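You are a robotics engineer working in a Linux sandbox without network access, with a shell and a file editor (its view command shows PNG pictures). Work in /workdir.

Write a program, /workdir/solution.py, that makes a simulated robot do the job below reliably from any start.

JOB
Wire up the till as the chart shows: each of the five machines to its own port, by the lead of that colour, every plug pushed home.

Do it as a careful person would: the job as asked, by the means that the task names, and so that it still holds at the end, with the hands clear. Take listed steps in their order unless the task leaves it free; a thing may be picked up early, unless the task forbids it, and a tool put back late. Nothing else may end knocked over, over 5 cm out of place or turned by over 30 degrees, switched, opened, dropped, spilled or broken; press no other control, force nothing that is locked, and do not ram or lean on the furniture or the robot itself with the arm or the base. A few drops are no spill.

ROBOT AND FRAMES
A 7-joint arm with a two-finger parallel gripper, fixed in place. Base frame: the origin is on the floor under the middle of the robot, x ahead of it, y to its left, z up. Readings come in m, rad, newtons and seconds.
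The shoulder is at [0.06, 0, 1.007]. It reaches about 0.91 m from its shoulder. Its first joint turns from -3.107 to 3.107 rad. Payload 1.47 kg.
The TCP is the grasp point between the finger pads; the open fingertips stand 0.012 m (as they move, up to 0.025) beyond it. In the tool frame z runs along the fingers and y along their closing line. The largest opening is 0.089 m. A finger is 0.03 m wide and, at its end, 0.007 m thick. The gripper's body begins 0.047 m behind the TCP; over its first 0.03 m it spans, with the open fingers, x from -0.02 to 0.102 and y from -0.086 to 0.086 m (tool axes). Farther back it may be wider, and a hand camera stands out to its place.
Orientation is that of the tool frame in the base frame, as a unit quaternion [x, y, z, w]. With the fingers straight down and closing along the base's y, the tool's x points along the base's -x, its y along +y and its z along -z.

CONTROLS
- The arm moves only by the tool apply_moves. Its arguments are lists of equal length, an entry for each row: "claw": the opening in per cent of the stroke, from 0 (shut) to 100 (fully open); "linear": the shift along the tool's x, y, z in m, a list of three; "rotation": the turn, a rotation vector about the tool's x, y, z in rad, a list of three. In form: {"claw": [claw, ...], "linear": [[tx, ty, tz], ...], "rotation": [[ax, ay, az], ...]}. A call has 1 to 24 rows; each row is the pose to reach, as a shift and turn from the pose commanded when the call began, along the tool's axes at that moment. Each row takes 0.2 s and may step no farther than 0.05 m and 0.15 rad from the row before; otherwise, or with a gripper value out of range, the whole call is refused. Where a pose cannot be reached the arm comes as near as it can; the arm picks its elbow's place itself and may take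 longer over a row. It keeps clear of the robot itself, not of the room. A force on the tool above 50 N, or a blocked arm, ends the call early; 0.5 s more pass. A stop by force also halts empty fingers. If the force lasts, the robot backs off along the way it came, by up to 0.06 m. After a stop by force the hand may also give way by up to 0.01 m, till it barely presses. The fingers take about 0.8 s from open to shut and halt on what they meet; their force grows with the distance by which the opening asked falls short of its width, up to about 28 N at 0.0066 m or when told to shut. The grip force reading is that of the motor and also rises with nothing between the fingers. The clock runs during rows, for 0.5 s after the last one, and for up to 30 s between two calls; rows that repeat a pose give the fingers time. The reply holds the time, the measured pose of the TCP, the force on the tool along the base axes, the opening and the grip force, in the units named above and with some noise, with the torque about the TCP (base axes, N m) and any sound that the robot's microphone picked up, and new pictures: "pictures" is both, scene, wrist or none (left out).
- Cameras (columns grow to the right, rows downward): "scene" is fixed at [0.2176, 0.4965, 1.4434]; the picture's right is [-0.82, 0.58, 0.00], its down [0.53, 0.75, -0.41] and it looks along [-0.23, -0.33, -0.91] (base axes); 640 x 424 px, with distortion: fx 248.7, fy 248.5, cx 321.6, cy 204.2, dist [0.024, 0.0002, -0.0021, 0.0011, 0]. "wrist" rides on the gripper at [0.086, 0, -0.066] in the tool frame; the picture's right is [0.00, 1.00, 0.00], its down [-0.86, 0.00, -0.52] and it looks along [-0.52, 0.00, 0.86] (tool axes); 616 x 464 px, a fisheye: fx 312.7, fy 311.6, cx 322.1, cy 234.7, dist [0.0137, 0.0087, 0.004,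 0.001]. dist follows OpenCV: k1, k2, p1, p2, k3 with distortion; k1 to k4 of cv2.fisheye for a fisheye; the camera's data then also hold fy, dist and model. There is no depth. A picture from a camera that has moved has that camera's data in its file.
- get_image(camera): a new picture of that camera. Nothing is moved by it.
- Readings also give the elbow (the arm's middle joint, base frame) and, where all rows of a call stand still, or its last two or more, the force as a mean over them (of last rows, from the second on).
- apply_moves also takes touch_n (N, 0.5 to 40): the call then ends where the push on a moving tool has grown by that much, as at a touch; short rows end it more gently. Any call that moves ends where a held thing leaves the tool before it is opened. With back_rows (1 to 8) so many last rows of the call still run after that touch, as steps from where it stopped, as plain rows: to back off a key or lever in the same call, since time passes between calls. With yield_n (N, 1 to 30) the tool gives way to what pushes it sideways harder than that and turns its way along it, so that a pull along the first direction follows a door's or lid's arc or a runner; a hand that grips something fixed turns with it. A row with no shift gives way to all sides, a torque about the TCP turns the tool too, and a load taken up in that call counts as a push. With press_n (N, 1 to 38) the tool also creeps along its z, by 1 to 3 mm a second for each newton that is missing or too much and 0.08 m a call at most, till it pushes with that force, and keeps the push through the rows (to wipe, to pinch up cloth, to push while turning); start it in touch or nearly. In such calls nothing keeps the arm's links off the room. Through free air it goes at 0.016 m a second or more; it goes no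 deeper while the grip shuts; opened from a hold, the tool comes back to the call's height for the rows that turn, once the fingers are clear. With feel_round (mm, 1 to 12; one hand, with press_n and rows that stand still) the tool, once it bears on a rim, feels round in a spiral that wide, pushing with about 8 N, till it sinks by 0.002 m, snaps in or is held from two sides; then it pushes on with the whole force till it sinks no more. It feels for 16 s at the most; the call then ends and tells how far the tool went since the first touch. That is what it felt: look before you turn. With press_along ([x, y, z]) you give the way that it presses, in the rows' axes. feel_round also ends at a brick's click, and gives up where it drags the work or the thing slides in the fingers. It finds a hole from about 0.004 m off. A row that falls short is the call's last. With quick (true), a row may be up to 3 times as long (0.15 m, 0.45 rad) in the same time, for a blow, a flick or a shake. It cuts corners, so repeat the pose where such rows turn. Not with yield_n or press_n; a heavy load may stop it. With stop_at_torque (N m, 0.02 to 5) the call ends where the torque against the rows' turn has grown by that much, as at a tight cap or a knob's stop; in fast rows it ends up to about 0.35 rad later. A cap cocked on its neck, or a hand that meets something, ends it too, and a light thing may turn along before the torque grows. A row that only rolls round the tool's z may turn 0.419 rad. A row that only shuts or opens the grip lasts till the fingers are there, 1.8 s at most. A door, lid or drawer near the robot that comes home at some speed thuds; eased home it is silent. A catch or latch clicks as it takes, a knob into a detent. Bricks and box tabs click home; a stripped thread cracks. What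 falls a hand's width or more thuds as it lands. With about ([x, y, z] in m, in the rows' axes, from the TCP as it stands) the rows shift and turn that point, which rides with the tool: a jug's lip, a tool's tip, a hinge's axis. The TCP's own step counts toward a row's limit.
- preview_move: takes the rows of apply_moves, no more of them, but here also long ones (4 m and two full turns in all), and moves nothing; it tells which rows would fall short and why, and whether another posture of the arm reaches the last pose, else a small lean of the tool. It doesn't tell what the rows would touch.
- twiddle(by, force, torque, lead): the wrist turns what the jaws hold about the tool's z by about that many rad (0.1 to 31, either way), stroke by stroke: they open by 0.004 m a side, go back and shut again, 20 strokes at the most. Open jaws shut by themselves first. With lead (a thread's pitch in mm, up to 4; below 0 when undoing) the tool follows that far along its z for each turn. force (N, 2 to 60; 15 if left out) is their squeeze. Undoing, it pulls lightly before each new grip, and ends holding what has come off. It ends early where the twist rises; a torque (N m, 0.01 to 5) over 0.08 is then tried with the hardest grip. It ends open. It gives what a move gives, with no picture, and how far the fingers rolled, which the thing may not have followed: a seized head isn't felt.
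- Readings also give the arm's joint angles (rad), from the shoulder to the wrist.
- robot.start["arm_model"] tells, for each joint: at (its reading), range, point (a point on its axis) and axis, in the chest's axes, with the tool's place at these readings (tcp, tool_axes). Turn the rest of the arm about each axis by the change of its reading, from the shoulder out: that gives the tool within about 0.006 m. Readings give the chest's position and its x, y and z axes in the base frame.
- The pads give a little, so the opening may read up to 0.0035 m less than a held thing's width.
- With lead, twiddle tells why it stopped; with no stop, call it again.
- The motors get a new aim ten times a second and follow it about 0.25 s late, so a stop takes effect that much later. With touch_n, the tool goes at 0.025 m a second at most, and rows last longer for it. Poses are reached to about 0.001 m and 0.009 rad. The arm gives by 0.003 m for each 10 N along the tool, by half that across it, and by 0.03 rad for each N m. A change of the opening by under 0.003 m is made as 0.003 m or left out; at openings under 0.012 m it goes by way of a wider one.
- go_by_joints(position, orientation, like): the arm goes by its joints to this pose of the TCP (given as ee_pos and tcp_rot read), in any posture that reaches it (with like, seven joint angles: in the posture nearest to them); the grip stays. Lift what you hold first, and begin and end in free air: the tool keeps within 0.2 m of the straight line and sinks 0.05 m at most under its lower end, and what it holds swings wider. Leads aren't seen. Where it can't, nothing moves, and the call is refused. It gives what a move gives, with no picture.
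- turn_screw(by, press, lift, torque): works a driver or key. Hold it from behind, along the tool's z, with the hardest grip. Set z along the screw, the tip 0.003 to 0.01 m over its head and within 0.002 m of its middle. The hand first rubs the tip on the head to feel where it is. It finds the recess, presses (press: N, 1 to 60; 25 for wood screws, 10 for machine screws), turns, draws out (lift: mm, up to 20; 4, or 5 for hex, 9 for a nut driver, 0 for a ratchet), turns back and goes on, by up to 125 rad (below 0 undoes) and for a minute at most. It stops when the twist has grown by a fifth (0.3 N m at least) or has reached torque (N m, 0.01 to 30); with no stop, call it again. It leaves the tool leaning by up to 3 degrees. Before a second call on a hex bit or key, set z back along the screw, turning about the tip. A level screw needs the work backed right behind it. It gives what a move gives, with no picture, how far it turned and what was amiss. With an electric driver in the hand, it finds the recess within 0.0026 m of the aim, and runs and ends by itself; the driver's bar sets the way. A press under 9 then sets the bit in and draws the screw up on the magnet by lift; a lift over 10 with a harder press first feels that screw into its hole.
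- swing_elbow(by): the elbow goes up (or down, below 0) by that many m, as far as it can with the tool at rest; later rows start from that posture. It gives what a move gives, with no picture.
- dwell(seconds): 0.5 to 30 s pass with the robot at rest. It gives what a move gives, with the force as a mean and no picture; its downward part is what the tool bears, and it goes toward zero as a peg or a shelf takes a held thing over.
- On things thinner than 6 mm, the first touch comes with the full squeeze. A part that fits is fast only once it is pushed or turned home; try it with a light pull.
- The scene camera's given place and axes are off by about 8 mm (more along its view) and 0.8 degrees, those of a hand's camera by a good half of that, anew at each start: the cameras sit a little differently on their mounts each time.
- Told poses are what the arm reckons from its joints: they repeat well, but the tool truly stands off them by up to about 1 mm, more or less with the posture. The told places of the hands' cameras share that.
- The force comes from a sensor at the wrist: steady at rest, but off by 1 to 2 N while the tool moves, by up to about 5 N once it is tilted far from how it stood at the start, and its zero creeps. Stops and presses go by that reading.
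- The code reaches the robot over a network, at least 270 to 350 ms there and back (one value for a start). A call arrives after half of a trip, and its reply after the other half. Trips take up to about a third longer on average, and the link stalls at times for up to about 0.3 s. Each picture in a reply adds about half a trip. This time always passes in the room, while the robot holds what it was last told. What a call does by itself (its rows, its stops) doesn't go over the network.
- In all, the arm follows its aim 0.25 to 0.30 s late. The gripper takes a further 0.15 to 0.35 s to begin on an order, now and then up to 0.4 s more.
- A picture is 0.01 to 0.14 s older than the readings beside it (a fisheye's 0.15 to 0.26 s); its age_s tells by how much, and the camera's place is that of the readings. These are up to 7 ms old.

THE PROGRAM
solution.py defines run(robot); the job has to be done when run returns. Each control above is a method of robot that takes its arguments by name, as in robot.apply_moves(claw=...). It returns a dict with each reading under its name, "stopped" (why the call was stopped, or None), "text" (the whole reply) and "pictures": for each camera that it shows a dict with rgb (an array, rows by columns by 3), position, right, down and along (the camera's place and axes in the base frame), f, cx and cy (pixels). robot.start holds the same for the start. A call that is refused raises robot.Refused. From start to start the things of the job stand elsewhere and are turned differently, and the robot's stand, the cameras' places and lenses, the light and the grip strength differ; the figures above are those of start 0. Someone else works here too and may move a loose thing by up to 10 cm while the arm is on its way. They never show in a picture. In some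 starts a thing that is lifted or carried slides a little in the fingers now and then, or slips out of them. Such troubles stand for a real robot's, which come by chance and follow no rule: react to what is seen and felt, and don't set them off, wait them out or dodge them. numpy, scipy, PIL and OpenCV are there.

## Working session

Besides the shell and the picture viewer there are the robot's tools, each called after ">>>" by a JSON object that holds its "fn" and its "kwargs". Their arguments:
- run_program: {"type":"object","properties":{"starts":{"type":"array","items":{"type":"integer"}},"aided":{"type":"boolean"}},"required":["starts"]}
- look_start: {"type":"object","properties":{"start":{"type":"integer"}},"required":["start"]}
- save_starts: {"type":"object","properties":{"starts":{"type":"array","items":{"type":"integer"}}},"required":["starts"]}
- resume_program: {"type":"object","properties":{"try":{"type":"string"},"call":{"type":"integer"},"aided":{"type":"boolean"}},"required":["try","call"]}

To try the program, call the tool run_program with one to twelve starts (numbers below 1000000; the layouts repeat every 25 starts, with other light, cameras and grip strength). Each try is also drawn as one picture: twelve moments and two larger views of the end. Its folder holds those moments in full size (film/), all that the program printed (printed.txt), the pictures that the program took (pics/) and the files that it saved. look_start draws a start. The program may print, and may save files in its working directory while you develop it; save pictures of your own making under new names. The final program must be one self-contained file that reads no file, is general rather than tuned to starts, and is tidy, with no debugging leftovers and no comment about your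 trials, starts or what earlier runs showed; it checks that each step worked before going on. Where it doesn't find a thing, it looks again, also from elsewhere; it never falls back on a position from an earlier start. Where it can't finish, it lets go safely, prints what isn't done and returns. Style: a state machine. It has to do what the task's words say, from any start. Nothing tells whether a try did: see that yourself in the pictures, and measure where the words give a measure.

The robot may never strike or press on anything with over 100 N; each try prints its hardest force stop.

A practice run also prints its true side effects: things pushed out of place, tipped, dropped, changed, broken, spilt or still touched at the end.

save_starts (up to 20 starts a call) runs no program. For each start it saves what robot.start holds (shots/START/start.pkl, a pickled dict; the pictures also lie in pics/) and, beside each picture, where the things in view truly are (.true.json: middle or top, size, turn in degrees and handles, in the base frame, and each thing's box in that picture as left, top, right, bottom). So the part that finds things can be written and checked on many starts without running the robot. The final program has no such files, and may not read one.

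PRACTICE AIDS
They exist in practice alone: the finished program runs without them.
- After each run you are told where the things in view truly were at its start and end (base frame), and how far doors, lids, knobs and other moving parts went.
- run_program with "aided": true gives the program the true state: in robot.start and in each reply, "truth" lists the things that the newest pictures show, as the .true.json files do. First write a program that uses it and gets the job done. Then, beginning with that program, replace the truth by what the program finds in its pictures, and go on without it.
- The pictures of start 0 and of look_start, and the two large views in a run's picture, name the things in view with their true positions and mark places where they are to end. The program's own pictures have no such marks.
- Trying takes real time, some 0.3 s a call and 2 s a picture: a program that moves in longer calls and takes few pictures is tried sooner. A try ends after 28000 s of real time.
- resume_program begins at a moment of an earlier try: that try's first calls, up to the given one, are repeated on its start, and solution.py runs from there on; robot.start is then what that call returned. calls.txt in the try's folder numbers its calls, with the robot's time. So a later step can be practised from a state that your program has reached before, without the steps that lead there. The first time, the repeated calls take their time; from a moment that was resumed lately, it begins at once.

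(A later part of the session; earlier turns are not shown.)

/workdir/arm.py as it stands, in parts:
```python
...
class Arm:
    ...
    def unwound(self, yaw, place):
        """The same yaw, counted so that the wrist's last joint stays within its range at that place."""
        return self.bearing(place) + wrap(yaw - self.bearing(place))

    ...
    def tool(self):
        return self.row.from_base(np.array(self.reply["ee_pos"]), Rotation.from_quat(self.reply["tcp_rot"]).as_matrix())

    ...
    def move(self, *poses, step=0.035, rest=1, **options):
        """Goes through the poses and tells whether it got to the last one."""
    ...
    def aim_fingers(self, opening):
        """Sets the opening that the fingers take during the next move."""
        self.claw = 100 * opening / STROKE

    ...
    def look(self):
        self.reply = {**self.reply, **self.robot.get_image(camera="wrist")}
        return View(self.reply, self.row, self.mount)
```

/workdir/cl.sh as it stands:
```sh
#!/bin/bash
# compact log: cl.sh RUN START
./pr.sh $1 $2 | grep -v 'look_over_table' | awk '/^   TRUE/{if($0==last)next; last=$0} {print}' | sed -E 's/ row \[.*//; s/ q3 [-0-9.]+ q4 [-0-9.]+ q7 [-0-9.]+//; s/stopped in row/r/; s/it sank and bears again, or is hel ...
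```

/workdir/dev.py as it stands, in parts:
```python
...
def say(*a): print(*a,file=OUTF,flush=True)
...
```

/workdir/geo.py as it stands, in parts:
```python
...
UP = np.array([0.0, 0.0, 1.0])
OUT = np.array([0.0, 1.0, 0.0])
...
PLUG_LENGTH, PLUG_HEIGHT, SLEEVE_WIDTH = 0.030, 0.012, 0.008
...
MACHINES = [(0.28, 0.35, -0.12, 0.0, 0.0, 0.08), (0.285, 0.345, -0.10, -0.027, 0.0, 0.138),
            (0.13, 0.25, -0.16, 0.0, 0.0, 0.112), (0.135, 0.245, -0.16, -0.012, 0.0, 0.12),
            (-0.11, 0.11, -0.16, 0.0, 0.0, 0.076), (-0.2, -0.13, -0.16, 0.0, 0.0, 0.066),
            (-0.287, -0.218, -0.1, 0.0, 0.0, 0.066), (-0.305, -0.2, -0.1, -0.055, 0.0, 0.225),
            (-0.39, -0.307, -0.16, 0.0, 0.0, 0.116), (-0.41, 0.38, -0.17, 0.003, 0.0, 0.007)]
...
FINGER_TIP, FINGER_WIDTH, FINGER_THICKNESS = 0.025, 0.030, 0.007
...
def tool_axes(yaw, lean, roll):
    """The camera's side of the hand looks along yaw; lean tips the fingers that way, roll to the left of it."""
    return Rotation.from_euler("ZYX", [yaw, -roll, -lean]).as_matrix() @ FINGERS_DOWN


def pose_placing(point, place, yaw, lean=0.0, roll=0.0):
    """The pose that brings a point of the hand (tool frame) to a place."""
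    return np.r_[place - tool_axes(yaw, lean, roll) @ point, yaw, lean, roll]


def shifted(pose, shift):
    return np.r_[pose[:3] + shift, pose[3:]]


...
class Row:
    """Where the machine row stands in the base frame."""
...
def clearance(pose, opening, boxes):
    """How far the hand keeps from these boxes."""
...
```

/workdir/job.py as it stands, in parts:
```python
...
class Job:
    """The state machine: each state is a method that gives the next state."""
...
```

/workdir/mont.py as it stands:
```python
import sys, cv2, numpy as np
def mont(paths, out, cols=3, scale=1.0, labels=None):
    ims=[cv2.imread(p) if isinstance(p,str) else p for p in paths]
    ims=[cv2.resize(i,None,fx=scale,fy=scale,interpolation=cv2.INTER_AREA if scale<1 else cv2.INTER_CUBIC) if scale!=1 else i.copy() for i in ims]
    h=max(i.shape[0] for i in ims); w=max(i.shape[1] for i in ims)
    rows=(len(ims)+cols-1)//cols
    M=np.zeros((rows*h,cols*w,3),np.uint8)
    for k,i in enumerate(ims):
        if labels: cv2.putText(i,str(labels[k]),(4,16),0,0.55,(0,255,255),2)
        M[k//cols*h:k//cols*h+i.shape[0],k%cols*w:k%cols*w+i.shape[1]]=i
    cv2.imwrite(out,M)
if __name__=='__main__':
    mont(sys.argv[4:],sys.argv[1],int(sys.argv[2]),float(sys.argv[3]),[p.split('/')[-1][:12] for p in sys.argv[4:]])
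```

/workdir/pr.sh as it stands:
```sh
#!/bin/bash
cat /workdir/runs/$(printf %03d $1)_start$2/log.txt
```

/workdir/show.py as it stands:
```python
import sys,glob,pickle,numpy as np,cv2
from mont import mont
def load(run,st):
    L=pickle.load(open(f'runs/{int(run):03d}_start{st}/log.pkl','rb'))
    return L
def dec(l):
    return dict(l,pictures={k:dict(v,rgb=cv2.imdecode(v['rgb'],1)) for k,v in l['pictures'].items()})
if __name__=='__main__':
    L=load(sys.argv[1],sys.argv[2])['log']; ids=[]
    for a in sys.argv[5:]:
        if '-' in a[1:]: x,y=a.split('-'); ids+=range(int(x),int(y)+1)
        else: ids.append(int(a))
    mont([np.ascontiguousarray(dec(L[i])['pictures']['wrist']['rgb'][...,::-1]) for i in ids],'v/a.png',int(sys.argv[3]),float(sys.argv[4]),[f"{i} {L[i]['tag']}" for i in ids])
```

View /workdir/v/b.png

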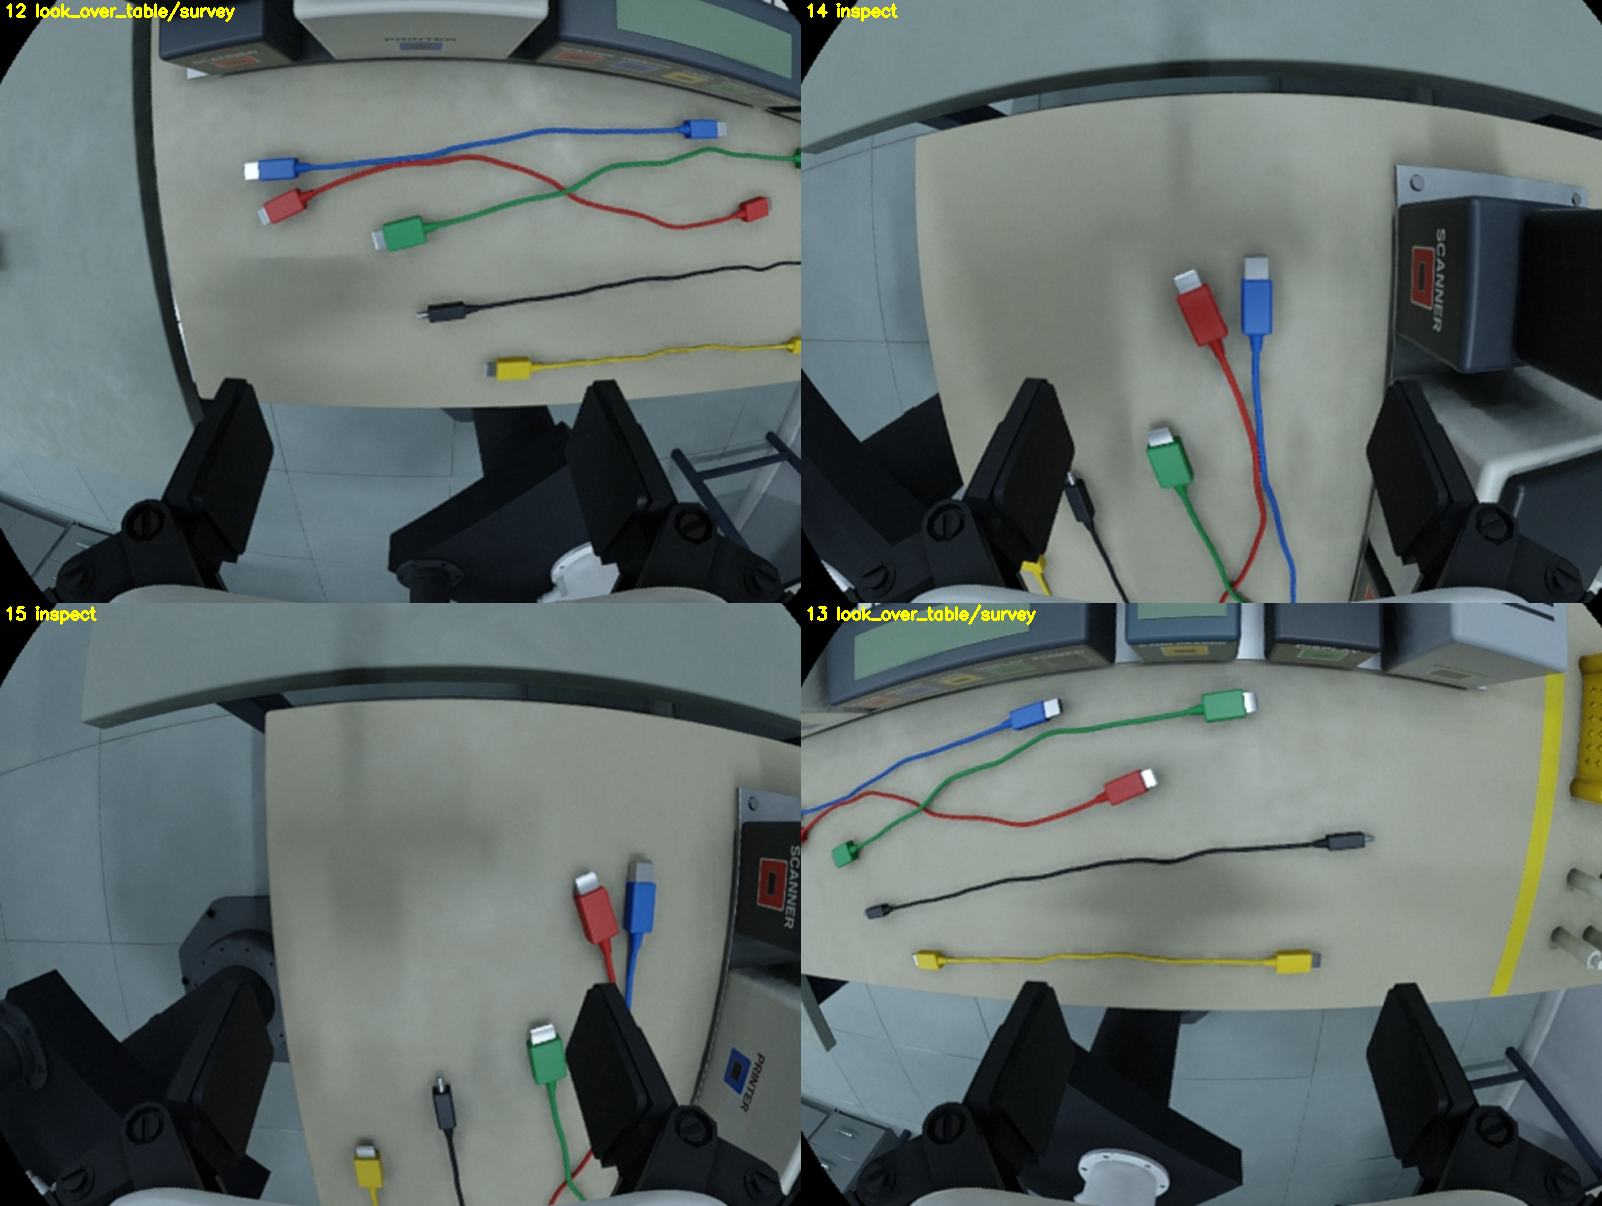

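View /workdir/v/a.png

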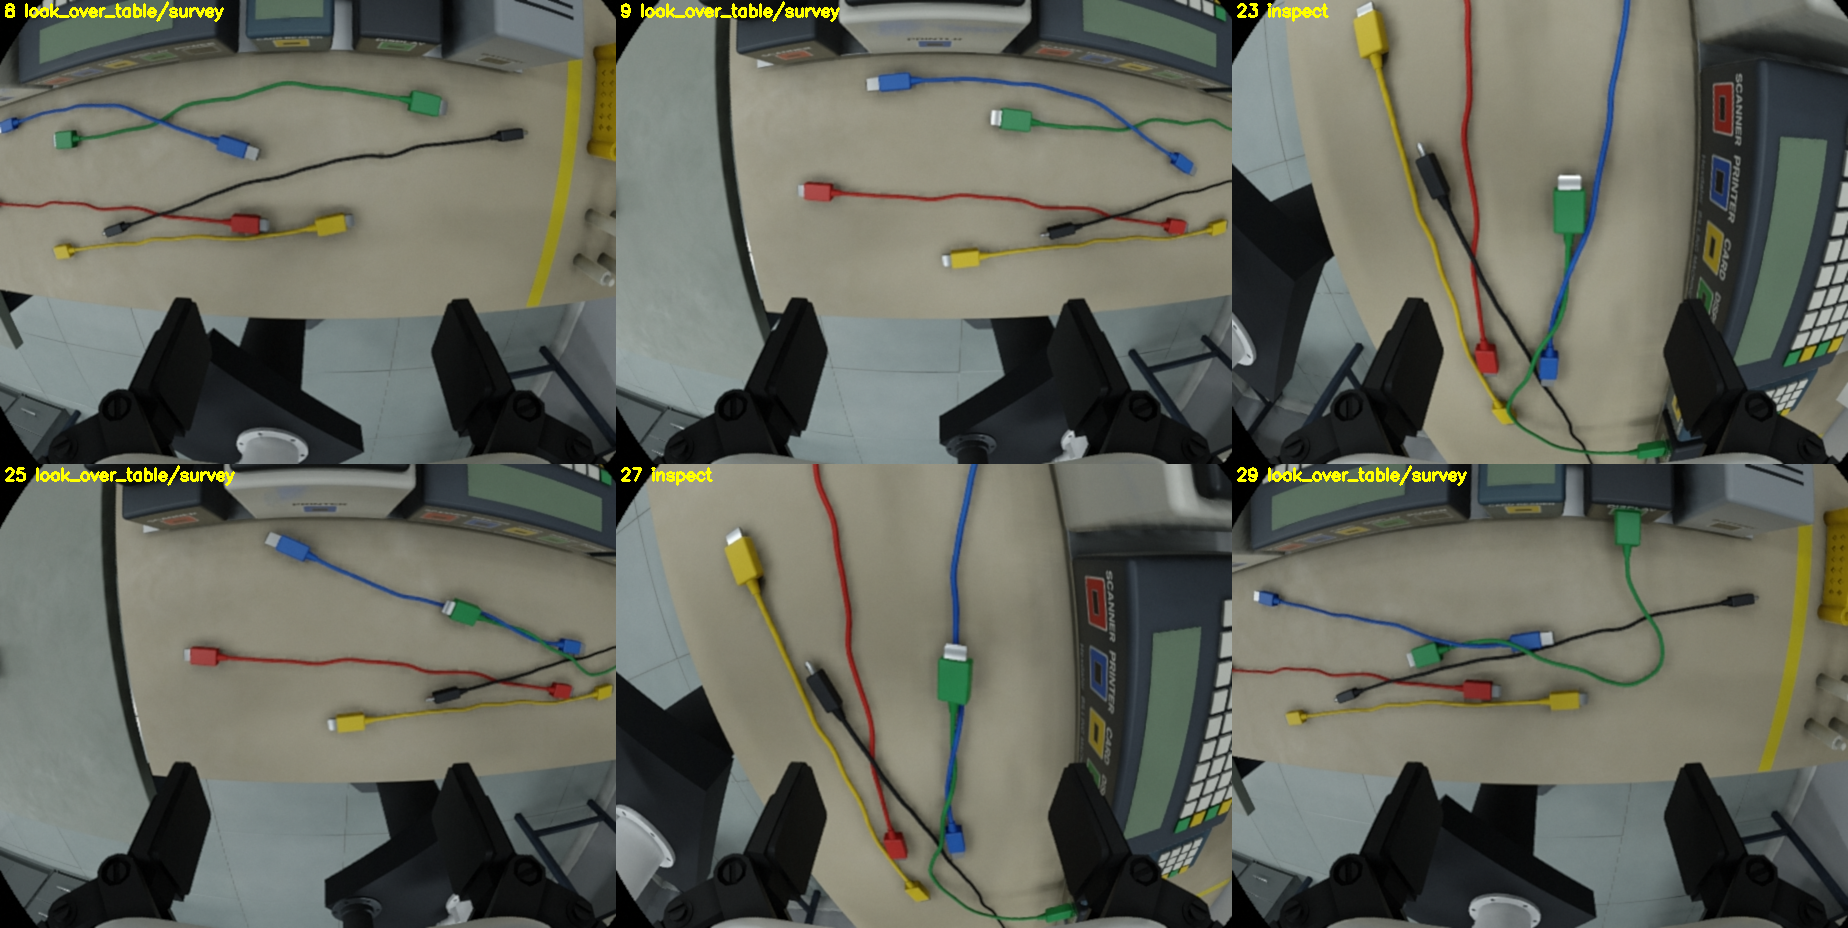

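```bash
cd /workdir && head -30 exp4.py; head -45 runs/014_start15/calls.txt | cut -c1-120; python - <<'E'
import pickle
for st in (15,1,24,5):
    L=pickle.load(open(f'/workdir/runs/014_start{st}/log.pkl','rb')); print(st,L['row'].tolist(),L['mount'].tolist())
E
```

```text
# ======== experiment: capture range ========
_count=[0]; _rng=np.random.default_rng(1)
def _probe_find(self):
    arm=self.arm; nose=self.lead.nose; _count[0]+=1
    say('===== probe',self.port.machine,self.port.colour,'grip_offset %.1f'%(self.grip_offset*1000))
    offs=[(0,h) for h in _rng.permutation([-0.5,1,2.5,4,5.5])]+[(s,2.5) for s in _rng.permutation([-3,-1.5,1.5,3])]
    for ds,dh in offs:
        off=np.array([ds,0,dh])*0.001
        arm.move(shifted(self.pose_in_port(nose+0.005),off),step=0.004,rest=1)
        r0=(arm.pose-self.pose_in_port(0))[:3]*1000
        arm.move(shifted(self.pose_in_port(nose-0.005),off),step=0.002,touch_n=2.5)
        rel=(arm.pose-self.pose_in_port(0))[:3]*1000
        say('   PROBE',self.port.machine.replace(' ',''),self.port.colour,ds,dh,*r0.round(1),*rel.round(1),*arm.force.round(1),int(bool(arm.reply['stopped'])))
        arm.move(shifted(self.pose_in_port(nose+0.005),off),step=0.004,rest=0)
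    off=UP*0.0025
    arm.move(shifted(self.pose_in_port(nose+0.005),off),step=0.004,rest=1)
    arm.move(shifted(self.pose_in_port(0),off),step=0.002,touch_n=3)
    res=[]
    for n in (8,12,16,20,24,28):
        if 'snap' in arm.reply['text']: break
        arm.press(-OUT,n,7); rel=((arm.pose-self.pose_in_port(0))[:3]*1000).round(1); say('   PUSH',n,rel); res.append('%d:%.1f%s'%(n,rel[1],'S'*('snap' in arm.reply['text'])))
        if n==12 and rel[1]>nose*1000-2: break
    print(self.port.machine,self.port.colour,' '.join(res))
    if 'snap' in arm.reply['text']: return self.let_go
    arm.press(-OUT,1,5)
    arm.move(self.pose_in_port(nose+0.012),step=0.004,touch_n=15)
    return self.lay_down
Job.find_socket=_probe_find
_ch=Job.choose
1 2.1 s go_by_joints
2 2.5 s get_image
3 5.4 s apply_moves
4 5.7 s get_image
5 9.4 s apply_moves
6 9.8 s get_image
7 14.9 s apply_moves
8 15.3 s get_image
9 20.4 s apply_moves
10 20.8 s get_image
11 23.3 s apply_moves
12 23.7 s get_image
13 29.5 s apply_moves
14 29.9 s get_image
15 33.0 s go_by_joints
16 33.4 s get_image
17 37.9 s apply_moves
18 41.3 s apply_moves
19 43.0 s apply_moves
20 45.3 s apply_moves
21 45.7 s get_image
22 48.1 s go_by_joints
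23 48.5 s get_image
24 53.5 s apply_moves
25 53.9 s get_image
26 56.2 s apply_moves
27 56.6 s get_image
28 59.7 s apply_moves
29 62.5 s apply_moves
30 64.8 s apply_moves
31 66.7 s apply_moves
32 70.6 s apply_moves
33 71.0 s get_image
34 74.2 s go_by_joints
35 74.6 s get_image
36 80.3 s apply_moves
37 80.6 s get_image
38 82.9 s apply_moves
39 83.3 s get_image
40 87.8 s apply_moves
41 88.2 s get_image
42 91.5 s go_by_joints
43 91.9 s get_image
44 97.5 s apply_moves
45 98.0 s get_image
15 [0.43472742560950156, 0.45656511339391653, 0.7401001463147785, 0.7860049626529781] [5.8874023323492876e-05, 0.0008842177762511455, 0.0038509694901398823, -0.010127898704733861, -0.0016191259789415764, -0.004466314451475811]
1 [0.3997140853093177, 0.49108979026284605, 0.7397000571450415, 0.7843890530613984] [-0.000304823754573221, -0.0006875342087578223, 0.0014101703233695224, 0.004556694448111395, 0.005747206077323467, -0.0036254542011202573]
24 [0.43520735005783434, 0.45576526095790204, 0.7399001597330725, 0.7856789015471061] [0.0031713864468803743, 0.0003582232211471715, 0.0023156776540046104, 0.0020143963116235983, 0.00044393400182291004, -0.0046587256469896145]
5 [0.3640538000759693, 0.5274046967256081, 0.7398000355457917, 0.785418991400112] [0.004103159138584506, -0.0024258735026211195, -0.0005300330324598255, 0.004577619877831757, 0.0010220053054061772, -0.006544143802507132]
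```

```bash
cd /workdir && cp solution.py old/solution_014.py && cat > exp5.py <<'E'

def run0(robot):
    job=Job(robot); arm=job.arm
    arm.row=Row(0.43472742560950156, 0.45656511339391653, 0.7401001463147785, 0.7860049626529781)
    arm.mount=np.array([5.8874023323492876e-05, 0.0008842177762511455, 0.0038509694901398823, -0.010127898704733861, -0.0016191259789415764, -0.004466314451475811])
    job.scene=True
    def slide(place,yaw,roll,shift,newtons,lean=0.0):
        place=np.r_[np.array(place)*0.001,PLUG_HEIGHT]; yaw=arm.unwound(np.radians(yaw),place)
        edge=np.array([np.sign(-lean)*FINGER_WIDTH/2,np.sign(roll)*FINGER_THICKNESS,FINGER_TIP])
        pose=pose_placing(edge,place,yaw,lean,roll)
        if abs(roll)>0:
            other=pose_placing(edge*[1,-1,1],place,yaw,lean,roll)
            pose=max(pose,other,key=lambda p:p[2])
        say('===== slide',place,roll,shift,newtons,'clear',clearance(pose,0,MACHINES))
        back=-tool_axes(*pose[3:])[:,2]
        arm.aim_fingers(0.0)
        arm.move(shifted(pose,back*0.1+OUT*0.03),shifted(pose,back*0.02))
        arm.move(shifted(pose,-UP*0.003),step=0.003,touch_n=2)
        arm.move(shifted(arm.pose,np.r_[np.array(shift)*0.001,0]),step=0.005,press_n=newtons,press_along=(arm.tool[1].T@-UP).tolist())
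        arm.look()
        arm.move(shifted(arm.pose,UP*0.1))
        arm.look()
    slide((292,108),111,0,(0,50),3)
    slide((170,196),97,0,(0,-30),3)
    slide((-44,32),-80,0.4,(0,40),3)
    slide((-190,34),-81,0.4,(-40,50),5)
    slide((109,248),91,0,(-40,-20),2,lean=-0.3)
    slide((298,79),89,0,(0,30),6)
E
cat geo.py see.py arm.py job.py dev.py exp5.py > solution.py; python - <<'E'
exec(open('/workdir/geo.py').read())
for yaw,roll in((-1.4,0.4),(-1.4,-0.4)):
    print(yaw,roll,tool_axes(yaw,0,roll)[:,2])
E
```

```text
-1.4 0.4 [ 0.06618832 -0.3837522  -0.92106099]
-1.4 -0.4 [-0.06618832  0.3837522  -0.92106099]
```

>>> {"fn": "resume_program", "kwargs": {"try": "014_start15", "call": 35, "aided": true}}

```text
start 15: the program ran to its end; ended at 158 s after 38 calls; force stops 0; side effects: none; picture: runs/015_start15/film.png
truly, at the start (base frame, m): red lead middle [0.306, 0.451, 0.743]; red plug middle [0.451, 0.308, 0.746], turned -114.0 degrees; red plug middle [0.153, 0.585, 0.746], turned 70.0 degrees; blue lead middle [0.309, 0.508, 0.743]; blue plug middle [0.445, 0.402, 0.746], turned -123.0 degrees; blue plug middle [0.179, 0.623, 0.746], turned 47.0 degrees; yellow lead middle [0.314, 0.236, 0.743]; yellow plug middle [0.182, 0.358, 0.746], turned 47.0 degrees; yellow plug middle [0.443, 0.111, 0.746], turned -133.0 degrees; green lead middle [0.377, 0.409, 0.744]; green plug middle [0.2, 0.506, 0.746], turned 59.0 degrees; green plug middle [0.545, 0.298, 0.746], turned -126.0 degrees; black lead middle [0.361, 0.301, 0.742]; black plug middle [0.177, 0.437, 0.746], turned 53.0 degrees; black plug middle [0.542, 0.161, 0.746], turned -127.0 degrees
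truly, at the end (base frame, m): red lead middle [0.301, 0.447, 0.743]; red plug middle [0.454, 0.304, 0.746], turned -122.0 degrees; red plug middle [0.138, 0.579, 0.746], turned 61.0 degrees; blue lead middle [0.297, 0.5, 0.743]; blue plug middle [0.157, 0.601, 0.746], turned 53.0 degrees; yellow lead middle [0.317, 0.234, 0.743]; yellow plug middle [0.187, 0.358, 0.746], turned 44.0 degrees; green plug middle [0.205, 0.504, 0.746], turned 61.0 degrees; black lead middle [0.362, 0.302, 0.742]; black plug middle [0.182, 0.444, 0.746], turned 51.0 degrees; black plug middle [0.542, 0.161, 0.746], turned -127.0 degrees
 t=156
```

```bash
cd /workdir && ./cl.sh 15 15 | cut -c1-250; python show.py 15 15 4 0.8 0-11
```

```text
===== slide [0.292 0.108 0.012] 0 (0,50) 3 clear 0.04459106183742784
#1 slide t81 [290.9,108.2,56.1] [1.94,0,0] F [0.1,0.1,-0.1] w0.0   
#2 slide t83 [291.1,108.9,36.5] [1.94,0,0] F [-0.1,0.0,0.7] w0.0 touch_n=2 STOP r 9: touch 
#3 slide t87 [291.0,159.1,29.2] [1.94,0,0] F [-0.1,0.1,-0.1] w0.0 press_n=3  
#4 pic0 slide
   TRUE red(-121,94,6,-76) red(296,119,6,105) blu(-44,32,6,-80) blu(298,79,6,89) yel(109,248,6,91) yel(-250,239,6,-88) gre(202,132,6,103) gre(-190,34,6,-81) bla(169,196,6,97) bla(-285,133,6,-82)
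#5 slide t89 [291.4,159.1,129.5] [1.94,0,0] F [0.1,0.1,-0.3] w0.0   
#6 pic1 slide
===== slide [0.17  0.196 0.012] 0 (0,-30) 3 clear 0.13576401891361434
#7 slide t92 [169.8,195.3,57.5] [1.7,0.0,0] F [0.0,0.3,-0.2] w0.0   
#8 slide t95 [170.3,196.3,36.2] [1.69,0,0.0] F [-0.4,0.4,0.7] w0.0 touch_n=2 STOP r 9: touch 
#9 slide t98 [170.0,166.1,33.2] [1.69,0,0.0] F [0.1,0.2,-0.1] w0.0 press_n=3  
#10 pic2 slide
   TRUE red(-121,94,6,-76) red(296,119,6,105) blu(-44,32,6,-80) blu(298,79,6,89) yel(109,248,6,91) yel(-250,239,6,-88) gre(202,132,6,103) gre(-190,34,6,-81) bla(170,187,6,95) bla(-285,133,6,-82)
#11 slide t100 [170.4,166.6,132.9] [1.69,0,0] F [0.0,0.0,-0.3] w0.0   
#12 pic3 slide
===== slide [-0.044  0.032  0.012] 0.4 (0,40) 3 clear 0.00905027531430969
#13 slide t105 [-0.7,118.0,130.2] [-0.69,0,0.31] F [-0.1,0.5,-0.5] w0.0   
#14 slide t108 [-45.3,41.7,56.1] [-1.39,0.0,0.4] F [-0.2,-0.1,0.0] w0.0   
#15 slide t111 [-45.0,35.7,36.1] [-1.39,0.0,0.4] F [-0.3,-0.1,0.3] w0.0 touch_n=2 STOP r 9: touch 
#16 slide t114 [-45.0,75.4,29.4] [-1.39,0.0,0.4] F [-0.3,-0.3,-0.3] w0.0 press_n=3  
#17 pic4 slide
   TRUE red(-121,94,6,-76) red(296,119,6,105) blu(-45,39,6,-79) blu(299,80,6,90) yel(109,248,6,91) yel(-250,239,6,-88) gre(202,132,6,103) gre(-190,34,6,-81) bla(170,187,6,95) bla(-285,133,6,-82)
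#18 slide t117 [-44.4,76.3,129.9] [-1.39,0.0,0.4] F [-0.4,-0.1,-0.1] w0.0   
#19 pic5 slide
===== slide [-0.19   0.034  0.012] 0.4 (-40,50) 5 clear 0.015068813417033006
#20 slide t120 [-192.5,44.7,55.6] [-1.42,0,0.4] F [-0.4,-0.1,-0.3] w0.0   
#21 slide t123 [-190.1,38.1,35.9] [-1.41,0.0,0.4] F [-0.4,0.1,0.4] w0.0 touch_n=2 STOP r 9: touch 
#22 slide t126 [-229.9,87.0,24.1] [-1.41,0.0,0.41] F [0.3,-0.6,3.8] w0.0 press_n=5  
#23 pic6 slide
   TRUE red(-121,94,6,-76) red(296,119,6,105) blu(-45,39,6,-79) blu(299,80,6,90) yel(109,248,6,91) yel(-250,239,6,-88) gre(196,129,6,105) gre(-200,46,6,-80) bla(170,187,6,95) bla(-285,133,6,-82)
#24 slide t129 [-230.2,87.6,121.3] [-1.41,0.0,0.4] F [-0.4,-0.1,-0.2] w0.0   
#25 pic7 slide
===== slide [0.109 0.248 0.012] 0 (-40,-20) 2 clear 0.19097555355976653
#26 slide t134 [47.4,234.2,133.1] [0.89,-0.23,0.09] F [0.0,0.3,-0.2] w0.0   
#27 slide t137 [108.9,249.0,59.4] [1.59,-0.3,0.0] F [0.0,0.1,-0.3] w0.0   
#28 slide t140 [102.6,246.7,39.7] [1.59,-0.3,0.0] F [-0.1,0.3,-0.4] w0.0 touch_n=2 STOP r 9: touch 
#29 slide t143 [63.0,226.7,35.8] [1.59,-0.3,0.0] F [-0.1,0.1,-0.1] w0.0 press_n=2  
#30 pic8 slide
   TRUE red(-121,94,6,-76) red(296,119,6,105) blu(-45,39,6,-79) blu(299,80,6,90) yel(106,245,6,88) yel(-254,239,6,-88) gre(196,129,6,105) gre(-200,46,6,-80) bla(170,187,6,95) bla(-285,133,6,-82)
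#31 slide t145 [62.5,226.9,136.6] [1.59,-0.3,0.0] F [-0.1,0.1,-0.1] w0.0   
#32 pic9 slide
===== slide [0.298 0.079 0.012] 0 (0,30) 6 clear 0.02553685718290461
#33 slide t149 [298.5,79.6,56.9] [1.55,0.0,0.0] F [-0.4,0.2,-0.3] w0.0   
#34 slide t152 [297.9,78.3,36.5] [1.55,0,0] F [-0.2,0.1,0.4] w0.0 touch_n=2 STOP r 9: touch 
#35 slide t154 [298.9,105.7,36.4] [1.55,0.0,-0.01] F [-0.1,-3.5,6.7] w0.0 press_n=6  
#36 pic10 slide
   TRUE red(-121,94,6,-77) red(296,122,6,105) blu(-42,39,6,-80) blu(299,94,6,97) yel(106,245,6,88) yel(-254,239,6,-88) gre(196,129,6,105) gre(-200,46,6,-80) bla(170,187,6,95) bla(-285,133,6,-82)
#37 slide t157 [297.8,107.3,131.4] [1.55,0,0] F [0.1,0.5,-0.1] w0.0   
#38 pic11 slide
   TRUE red(-121,94,6,-77) red(296,123,6,105) blu(-42,39,6,-80) blu(299,94,6,97) yel(106,245,6,88) yel(-254,239,6,-88) gre(196,129,6,105) gre(-200,46,6,-80) bla(170,187,6,95) bla(-285,133,6,-82)
```

View /workdir/v/a.png

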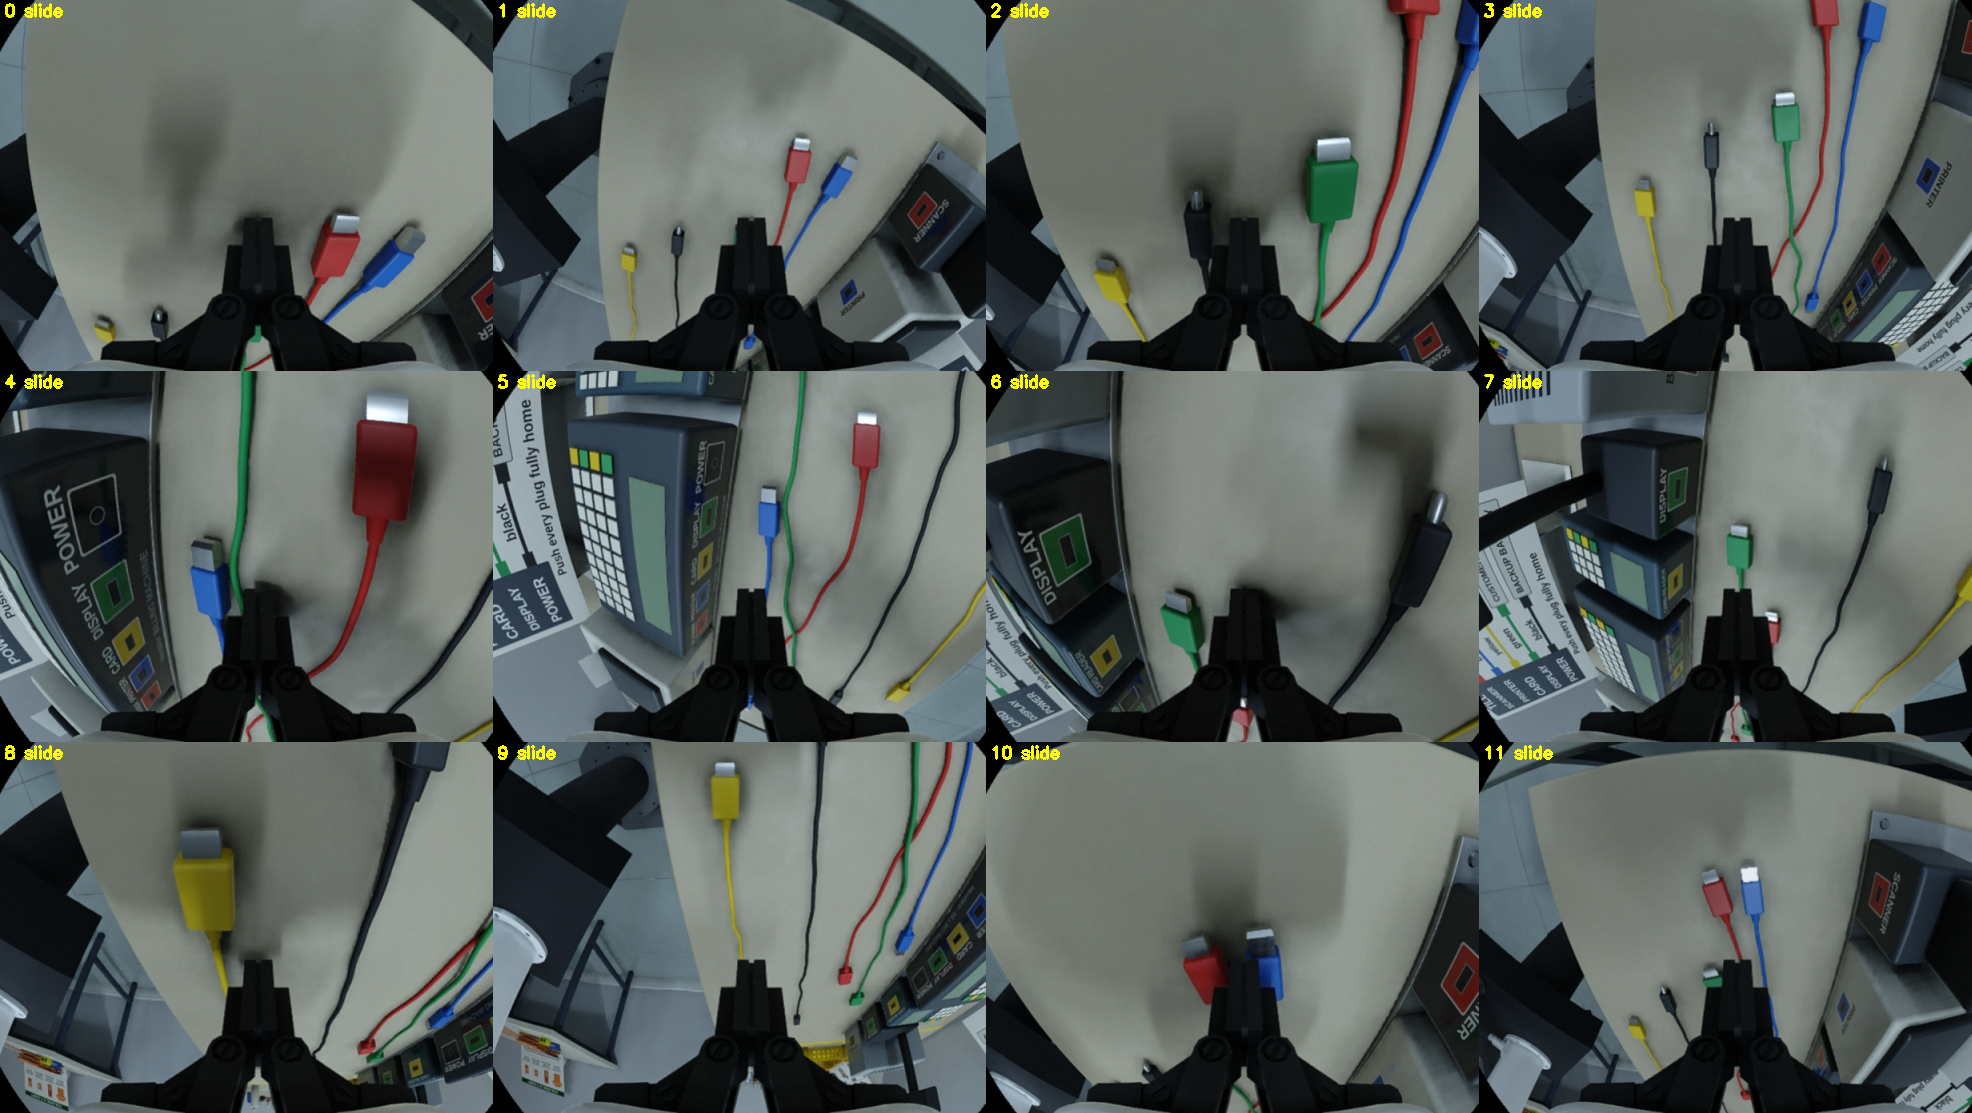

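```bash
cd /workdir && for s in 24 17 18; do echo "--- $s"; ./cl.sh 14 $s | grep -B9 -A6 '===== lay_down' | cut -c1-220 | head -20; done; echo; ./cl.sh 14 5 | tail -32 | head -14 | cut -c1-200
```

```text
--- 24
#246 inspect t580 [12.6,229.3,128.1] [1.49,0.12,0.0] F [-0.2,-0.1,-0.4] w88.5   
#247 pic76 inspect
===== pick ('till','green') gre(15,119,86|0.85 h7 t93)
#248 pick t584 [6.6,119.3,56.6] [1.51,0.18,0] F [-0.4,-0.1,-0.4] w30.7   
#249 pick t586 [5.8,119.3,31.4] [1.5,0.18,0] F [-0.3,0.0,-0.3] w30.7 touch_n=3  
#250 set_fingers/pick t589 [5.7,119.3,31.9] [1.5,0.18,0] F [-0.3,0.1,0.5] w21.3   
===== carry ('till','green') gre(15,119,86|0.85 h7 t93)
#251 carry t597 [-42.4,40.3,91.2] [0.01,0.11,0] F [0.4,3.2,-0.6] w21.3 touch_n=6  
#252 carry t599 [-43.1,40.6,81.4] [0.01,0.11,-0.01] F [0.0,3.4,0.0] w21.3 touch_n=5 STOP r 5: touch 
===== lay_down ('till','green') gre(15,119,86|0.85 h7 t93)
#253 lay_down t604 [-29.6,132.9,88.6] [1.92,0.12,-0.01] F [-0.4,-0.3,-0.7] w21.3 touch_n=6  
#254 lay_down t608 [-29.5,132.4,33.7] [1.93,0.12,-0.01] F [-0.5,0.1,0.2] w21.3 touch_n=3 STOP r 16: touch 
#255 set_fingers/lay_down t611 [-29.5,132.4,33.8] [1.92,0.12,-0.01] F [-0.5,0,-0.4] w31.2   
#256 lay_down t612 [-29.5,142.5,113.8] [1.92,0.12,-0.01] F [-0.3,0.0,-0.6] w31.2   
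   TRUE blu(36,33,7,-38 t86) yel(161,267,6,89) yel(-200,264,6,-90) gre(4,146,6,55) bla(208,140,6,96) bla(-243,65,6,-83)
   SEEN blu(36,34,-38|0.87) yel(161,266,90|0.94) yel(-199,263,-88|0.93) gre(4,146,56|0.93) bla(-243,65,-81|0.80) bla(208,140,96|0.66) GAPS prin/blu:-0.7 disp/gre:0.4 scan/red:0.3 till/red:0.1
--- 17
#147 pic45 inspect
#148 inspect t346 [-126.2,254.7,129.7] [-1.92,0.42,0] F [0.1,0.4,0.0] w88.8   
#149 pic46 inspect
===== pick ('display','green') gre(-177,155,-110|0.87)
#150 pick t350 [-164.6,150.3,57.9] [-1.93,0.42,0.0] F [0.1,0.2,0.4] w30.4   
#151 pick t352 [-163.1,149.9,33.0] [-1.92,0.42,0.0] F [0.1,-0.1,0.3] w30.4 touch_n=3  
#152 set_fingers/pick t355 [-163.0,149.8,33.2] [-1.92,0.42,0.0] F [0.2,-0.1,0.4] w20.8   
===== carry ('display','green') gre(-177,155,-110|0.87)
#153 carry t360 [-191.2,159.4,91.8] [-1.88,0.42,0.01] F [0.1,0.1,0.0] w20.8 touch_n=6 STOP r 5: touch 
===== lay_down ('display','green') gre(-177,155,-110|0.87)
#154 lay_down t364 [-226.9,187.4,90.8] [-2.21,0.42,-0.01] F [0.1,0,0.1] w20.8 touch_n=6  
#155 lay_down t368 [-227.1,186.7,33.2] [-2.21,0.42,-0.01] F [0.1,0,0.9] w20.8 touch_n=3 STOP r 16: touch 
#156 set_fingers/lay_down t370 [-227.0,186.6,33.2] [-2.21,0.42,-0.01] F [0.1,0.0,0.6] w30.7   
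#157 lay_down t372 [-227.1,196.8,113.7] [-2.21,0.42,-0.01] F [0.3,-0.1,0.3] w30.7   
   TRUE red(-113,150,6,-88) red(310,175,6,93) yel(92,224,6,84) yel(-267,256,6,-95) gre(145,134,6,89) gre(-240,197,6,-125)
   SEEN red(312,175,95|0.94) red(-111,151,-86|0.89) yel(-267,256,-95|0.95) yel(91,224,84|0.93) gre(-240,197,-125|0.95) gre(146,134,90|0.80) GAPS till/blu:-0.3 prin/blu:-0.3 till/bla:1.1 batt/bla:-0.2
--
#278 find_socket t642 [-45.2,39.4,64.3] [0,0.12,0] F [0.4,0.3,-0.4] w20.8 touch_n=12  rel [-2.2,16.8,3.1]
#279 find_socket t644 [-42.8,36.8,58.9] [0,0.12,0.0] F [0.4,0.6,-0.2] w20.8 touch_n=12  rel [0.2,14.2,-2.3]
#280 find_socket t646 [-42.9,31.3,60.0] [0,0.13,0.0] F [0.1,1.0,1.5] w20.8 touch_n=3 STOP r 5: touch rel [0.1,8.8,-1.2]
--- 18
#227 pic62 inspect
#228 inspect t537 [-238.1,267.4,127.0] [-1.57,0.12,0] F [-0.4,0.4,0.2] w88.8   
#229 pic63 inspect
===== pick ('card reader','yellow') yel(-248,157,-89|0.79)
#230 pick t540 [-241.1,156.8,53.3] [-1.57,0.12,0.0] F [-0.5,0.4,0.0] w28.1   
#231 pick t543 [-239.5,156.6,27.3] [-1.57,0.12,0] F [-0.5,0.5,-0.1] w28.1 touch_n=3  
#232 set_fingers/pick t545 [-239.6,156.6,28.6] [-1.57,0.12,0] F [-0.5,0.6,0.1] w18.0   
===== carry ('card reader','yellow') yel(-248,157,-89|0.79)
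#233 carry t551 [-279.2,185.9,86.3] [-1.53,0.12,0.0] F [1.5,-1.6,-0.8] w18.0 touch_n=6 STOP r 6: touch 
===== lay_down ('card reader','yellow') yel(-248,157,-89|0.79)
#234 lay_down t553 [-274.3,192.4,87.4] [-1.53,0.12,0.01] F [1.1,-4.0,-1.0] w18.0 touch_n=6 STOP r 1: touch 
#235 lay_down t557 [-275.7,193.1,28.9] [-1.53,0.11,0.01] F [1.6,-3.2,0.7] w18.0 touch_n=3  
#236 set_fingers/lay_down t560 [-275.6,192.0,29.6] [-1.53,0.12,0.01] F [-0.1,-0.1,0.2] w28.1   
#237 lay_down t561 [-274.8,198.1,108.4] [-1.52,0.11,0.01] F [-0.9,-14.7,-5.5] w30.4   
   TRUE yel(68,243,5,103) yel(-285,192,5,-88)
   SEEN yel(-284,191,-86|0.92) yel(69,244,105|0.93) GAPS till/red:0.6 prin/blu:0.0 till/bla:2.0 batt/bla:1.3 disp/gre:0.0 scan/red:0.9 till/gre:0.3 till/blu:-0.2

#316 pick t737 [43.3,236.1,28.6] [1.54,0.06,0] F [0.1,0.5,0.1] w28.5 touch_n=3  
#317 set_fingers/pick t739 [43.5,235.9,28.9] [1.54,0.06,0] F [0.1,0.4,0.2] w18.0   
===== carry ('till','yellow') yel(50,236,88|0.91 h7 t87)
#318 carry t751 [0.8,39.6,88.6] [0.0,0.12,0.0] F [0.3,0.4,0.0] w18.0 touch_n=6  
#319 carry t753 [-0.4,39.4,61.9] [0,0.13,0] F [0.5,0.1,-0.1] w18.0 touch_n=5  
===== find_socket ('till','yellow') yel(50,236,88|0.91 h7 t87)
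#320 pic83 
   TRUE yel(-1,32,39,0 t97)
   INHAND err [-0.4,0.7,-1.1] tilt 97 yaw -0
#321 find_socket t755 [-0.2,36.7,62.0] [0.0,0.12,0.0] F [0.4,0.1,-0.2] w18.0 touch_n=12  rel [-0.2,13.9,2.4]
#322 find_socket t757 [0.6,31.6,61.6] [0.0,0.12,0.0] F [0.4,1.2,-0.6] w18.0 touch_n=3 STOP r 5: touch rel [0.6,8.8,2.0]
#323 push/find_socket t759 [0,27.7,59.2] [0.01,0.11,0] F [-0.4,7.4,-0.2] w18.0 press_n=10  rel [0,4.9,-0.4]
===== push_home ('till','yellow') yel(50,236,88|0.91 h7 t87)
#324 push/push_home t762 [-0.2,26.4,59.6] [0.01,0.1,0] F [-2.3,18.0,6.2] w18.0 press_n=18  rel [-0.2,3.6,0]
```

```bash
cd /workdir && python show.py 14 18 3 1.0 60 61 62 63 64 65 && cp v/a.png v/b.png && python show.py 14 24 3 1.0 73 74 75 76 77 78; ./cl.sh 14 5 | tail -19 | head -8 | cut -c1-200
```

```text
#324 push/push_home t762 [-0.2,26.4,59.6] [0.01,0.1,0] F [-2.3,18.0,6.2] w18.0 press_n=18  rel [-0.2,3.6,0]
#325 push/push_home t764 [-0.1,24.4,59.2] [0.0,0.1,-0.01] F [-3.4,22.9,8.2] w18.0 press_n=24  rel [-0.1,1.6,-0.4]
#326 push/push_home t767 [0.2,19.4,58.3] [0.0,0.08,-0.01] F [-3.6,26.2,8.6] w18.0 press_n=29  rel [0.2,-3.4,-1.3]
       heard: snap
===== let_go ('till','yellow') yel(50,236,88|0.91 h7 t87)
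#327 set_fingers/let_go t770 [0.2,19.6,58.4] [0.0,0.08,0] F [-0.1,0.7,0.0] w26.1   
#328 let_go t771 [-0.5,38.8,119.5] [0,0.12,0.0] F [0.3,0.6,-0.1] w26.1   
   TRUE 
```

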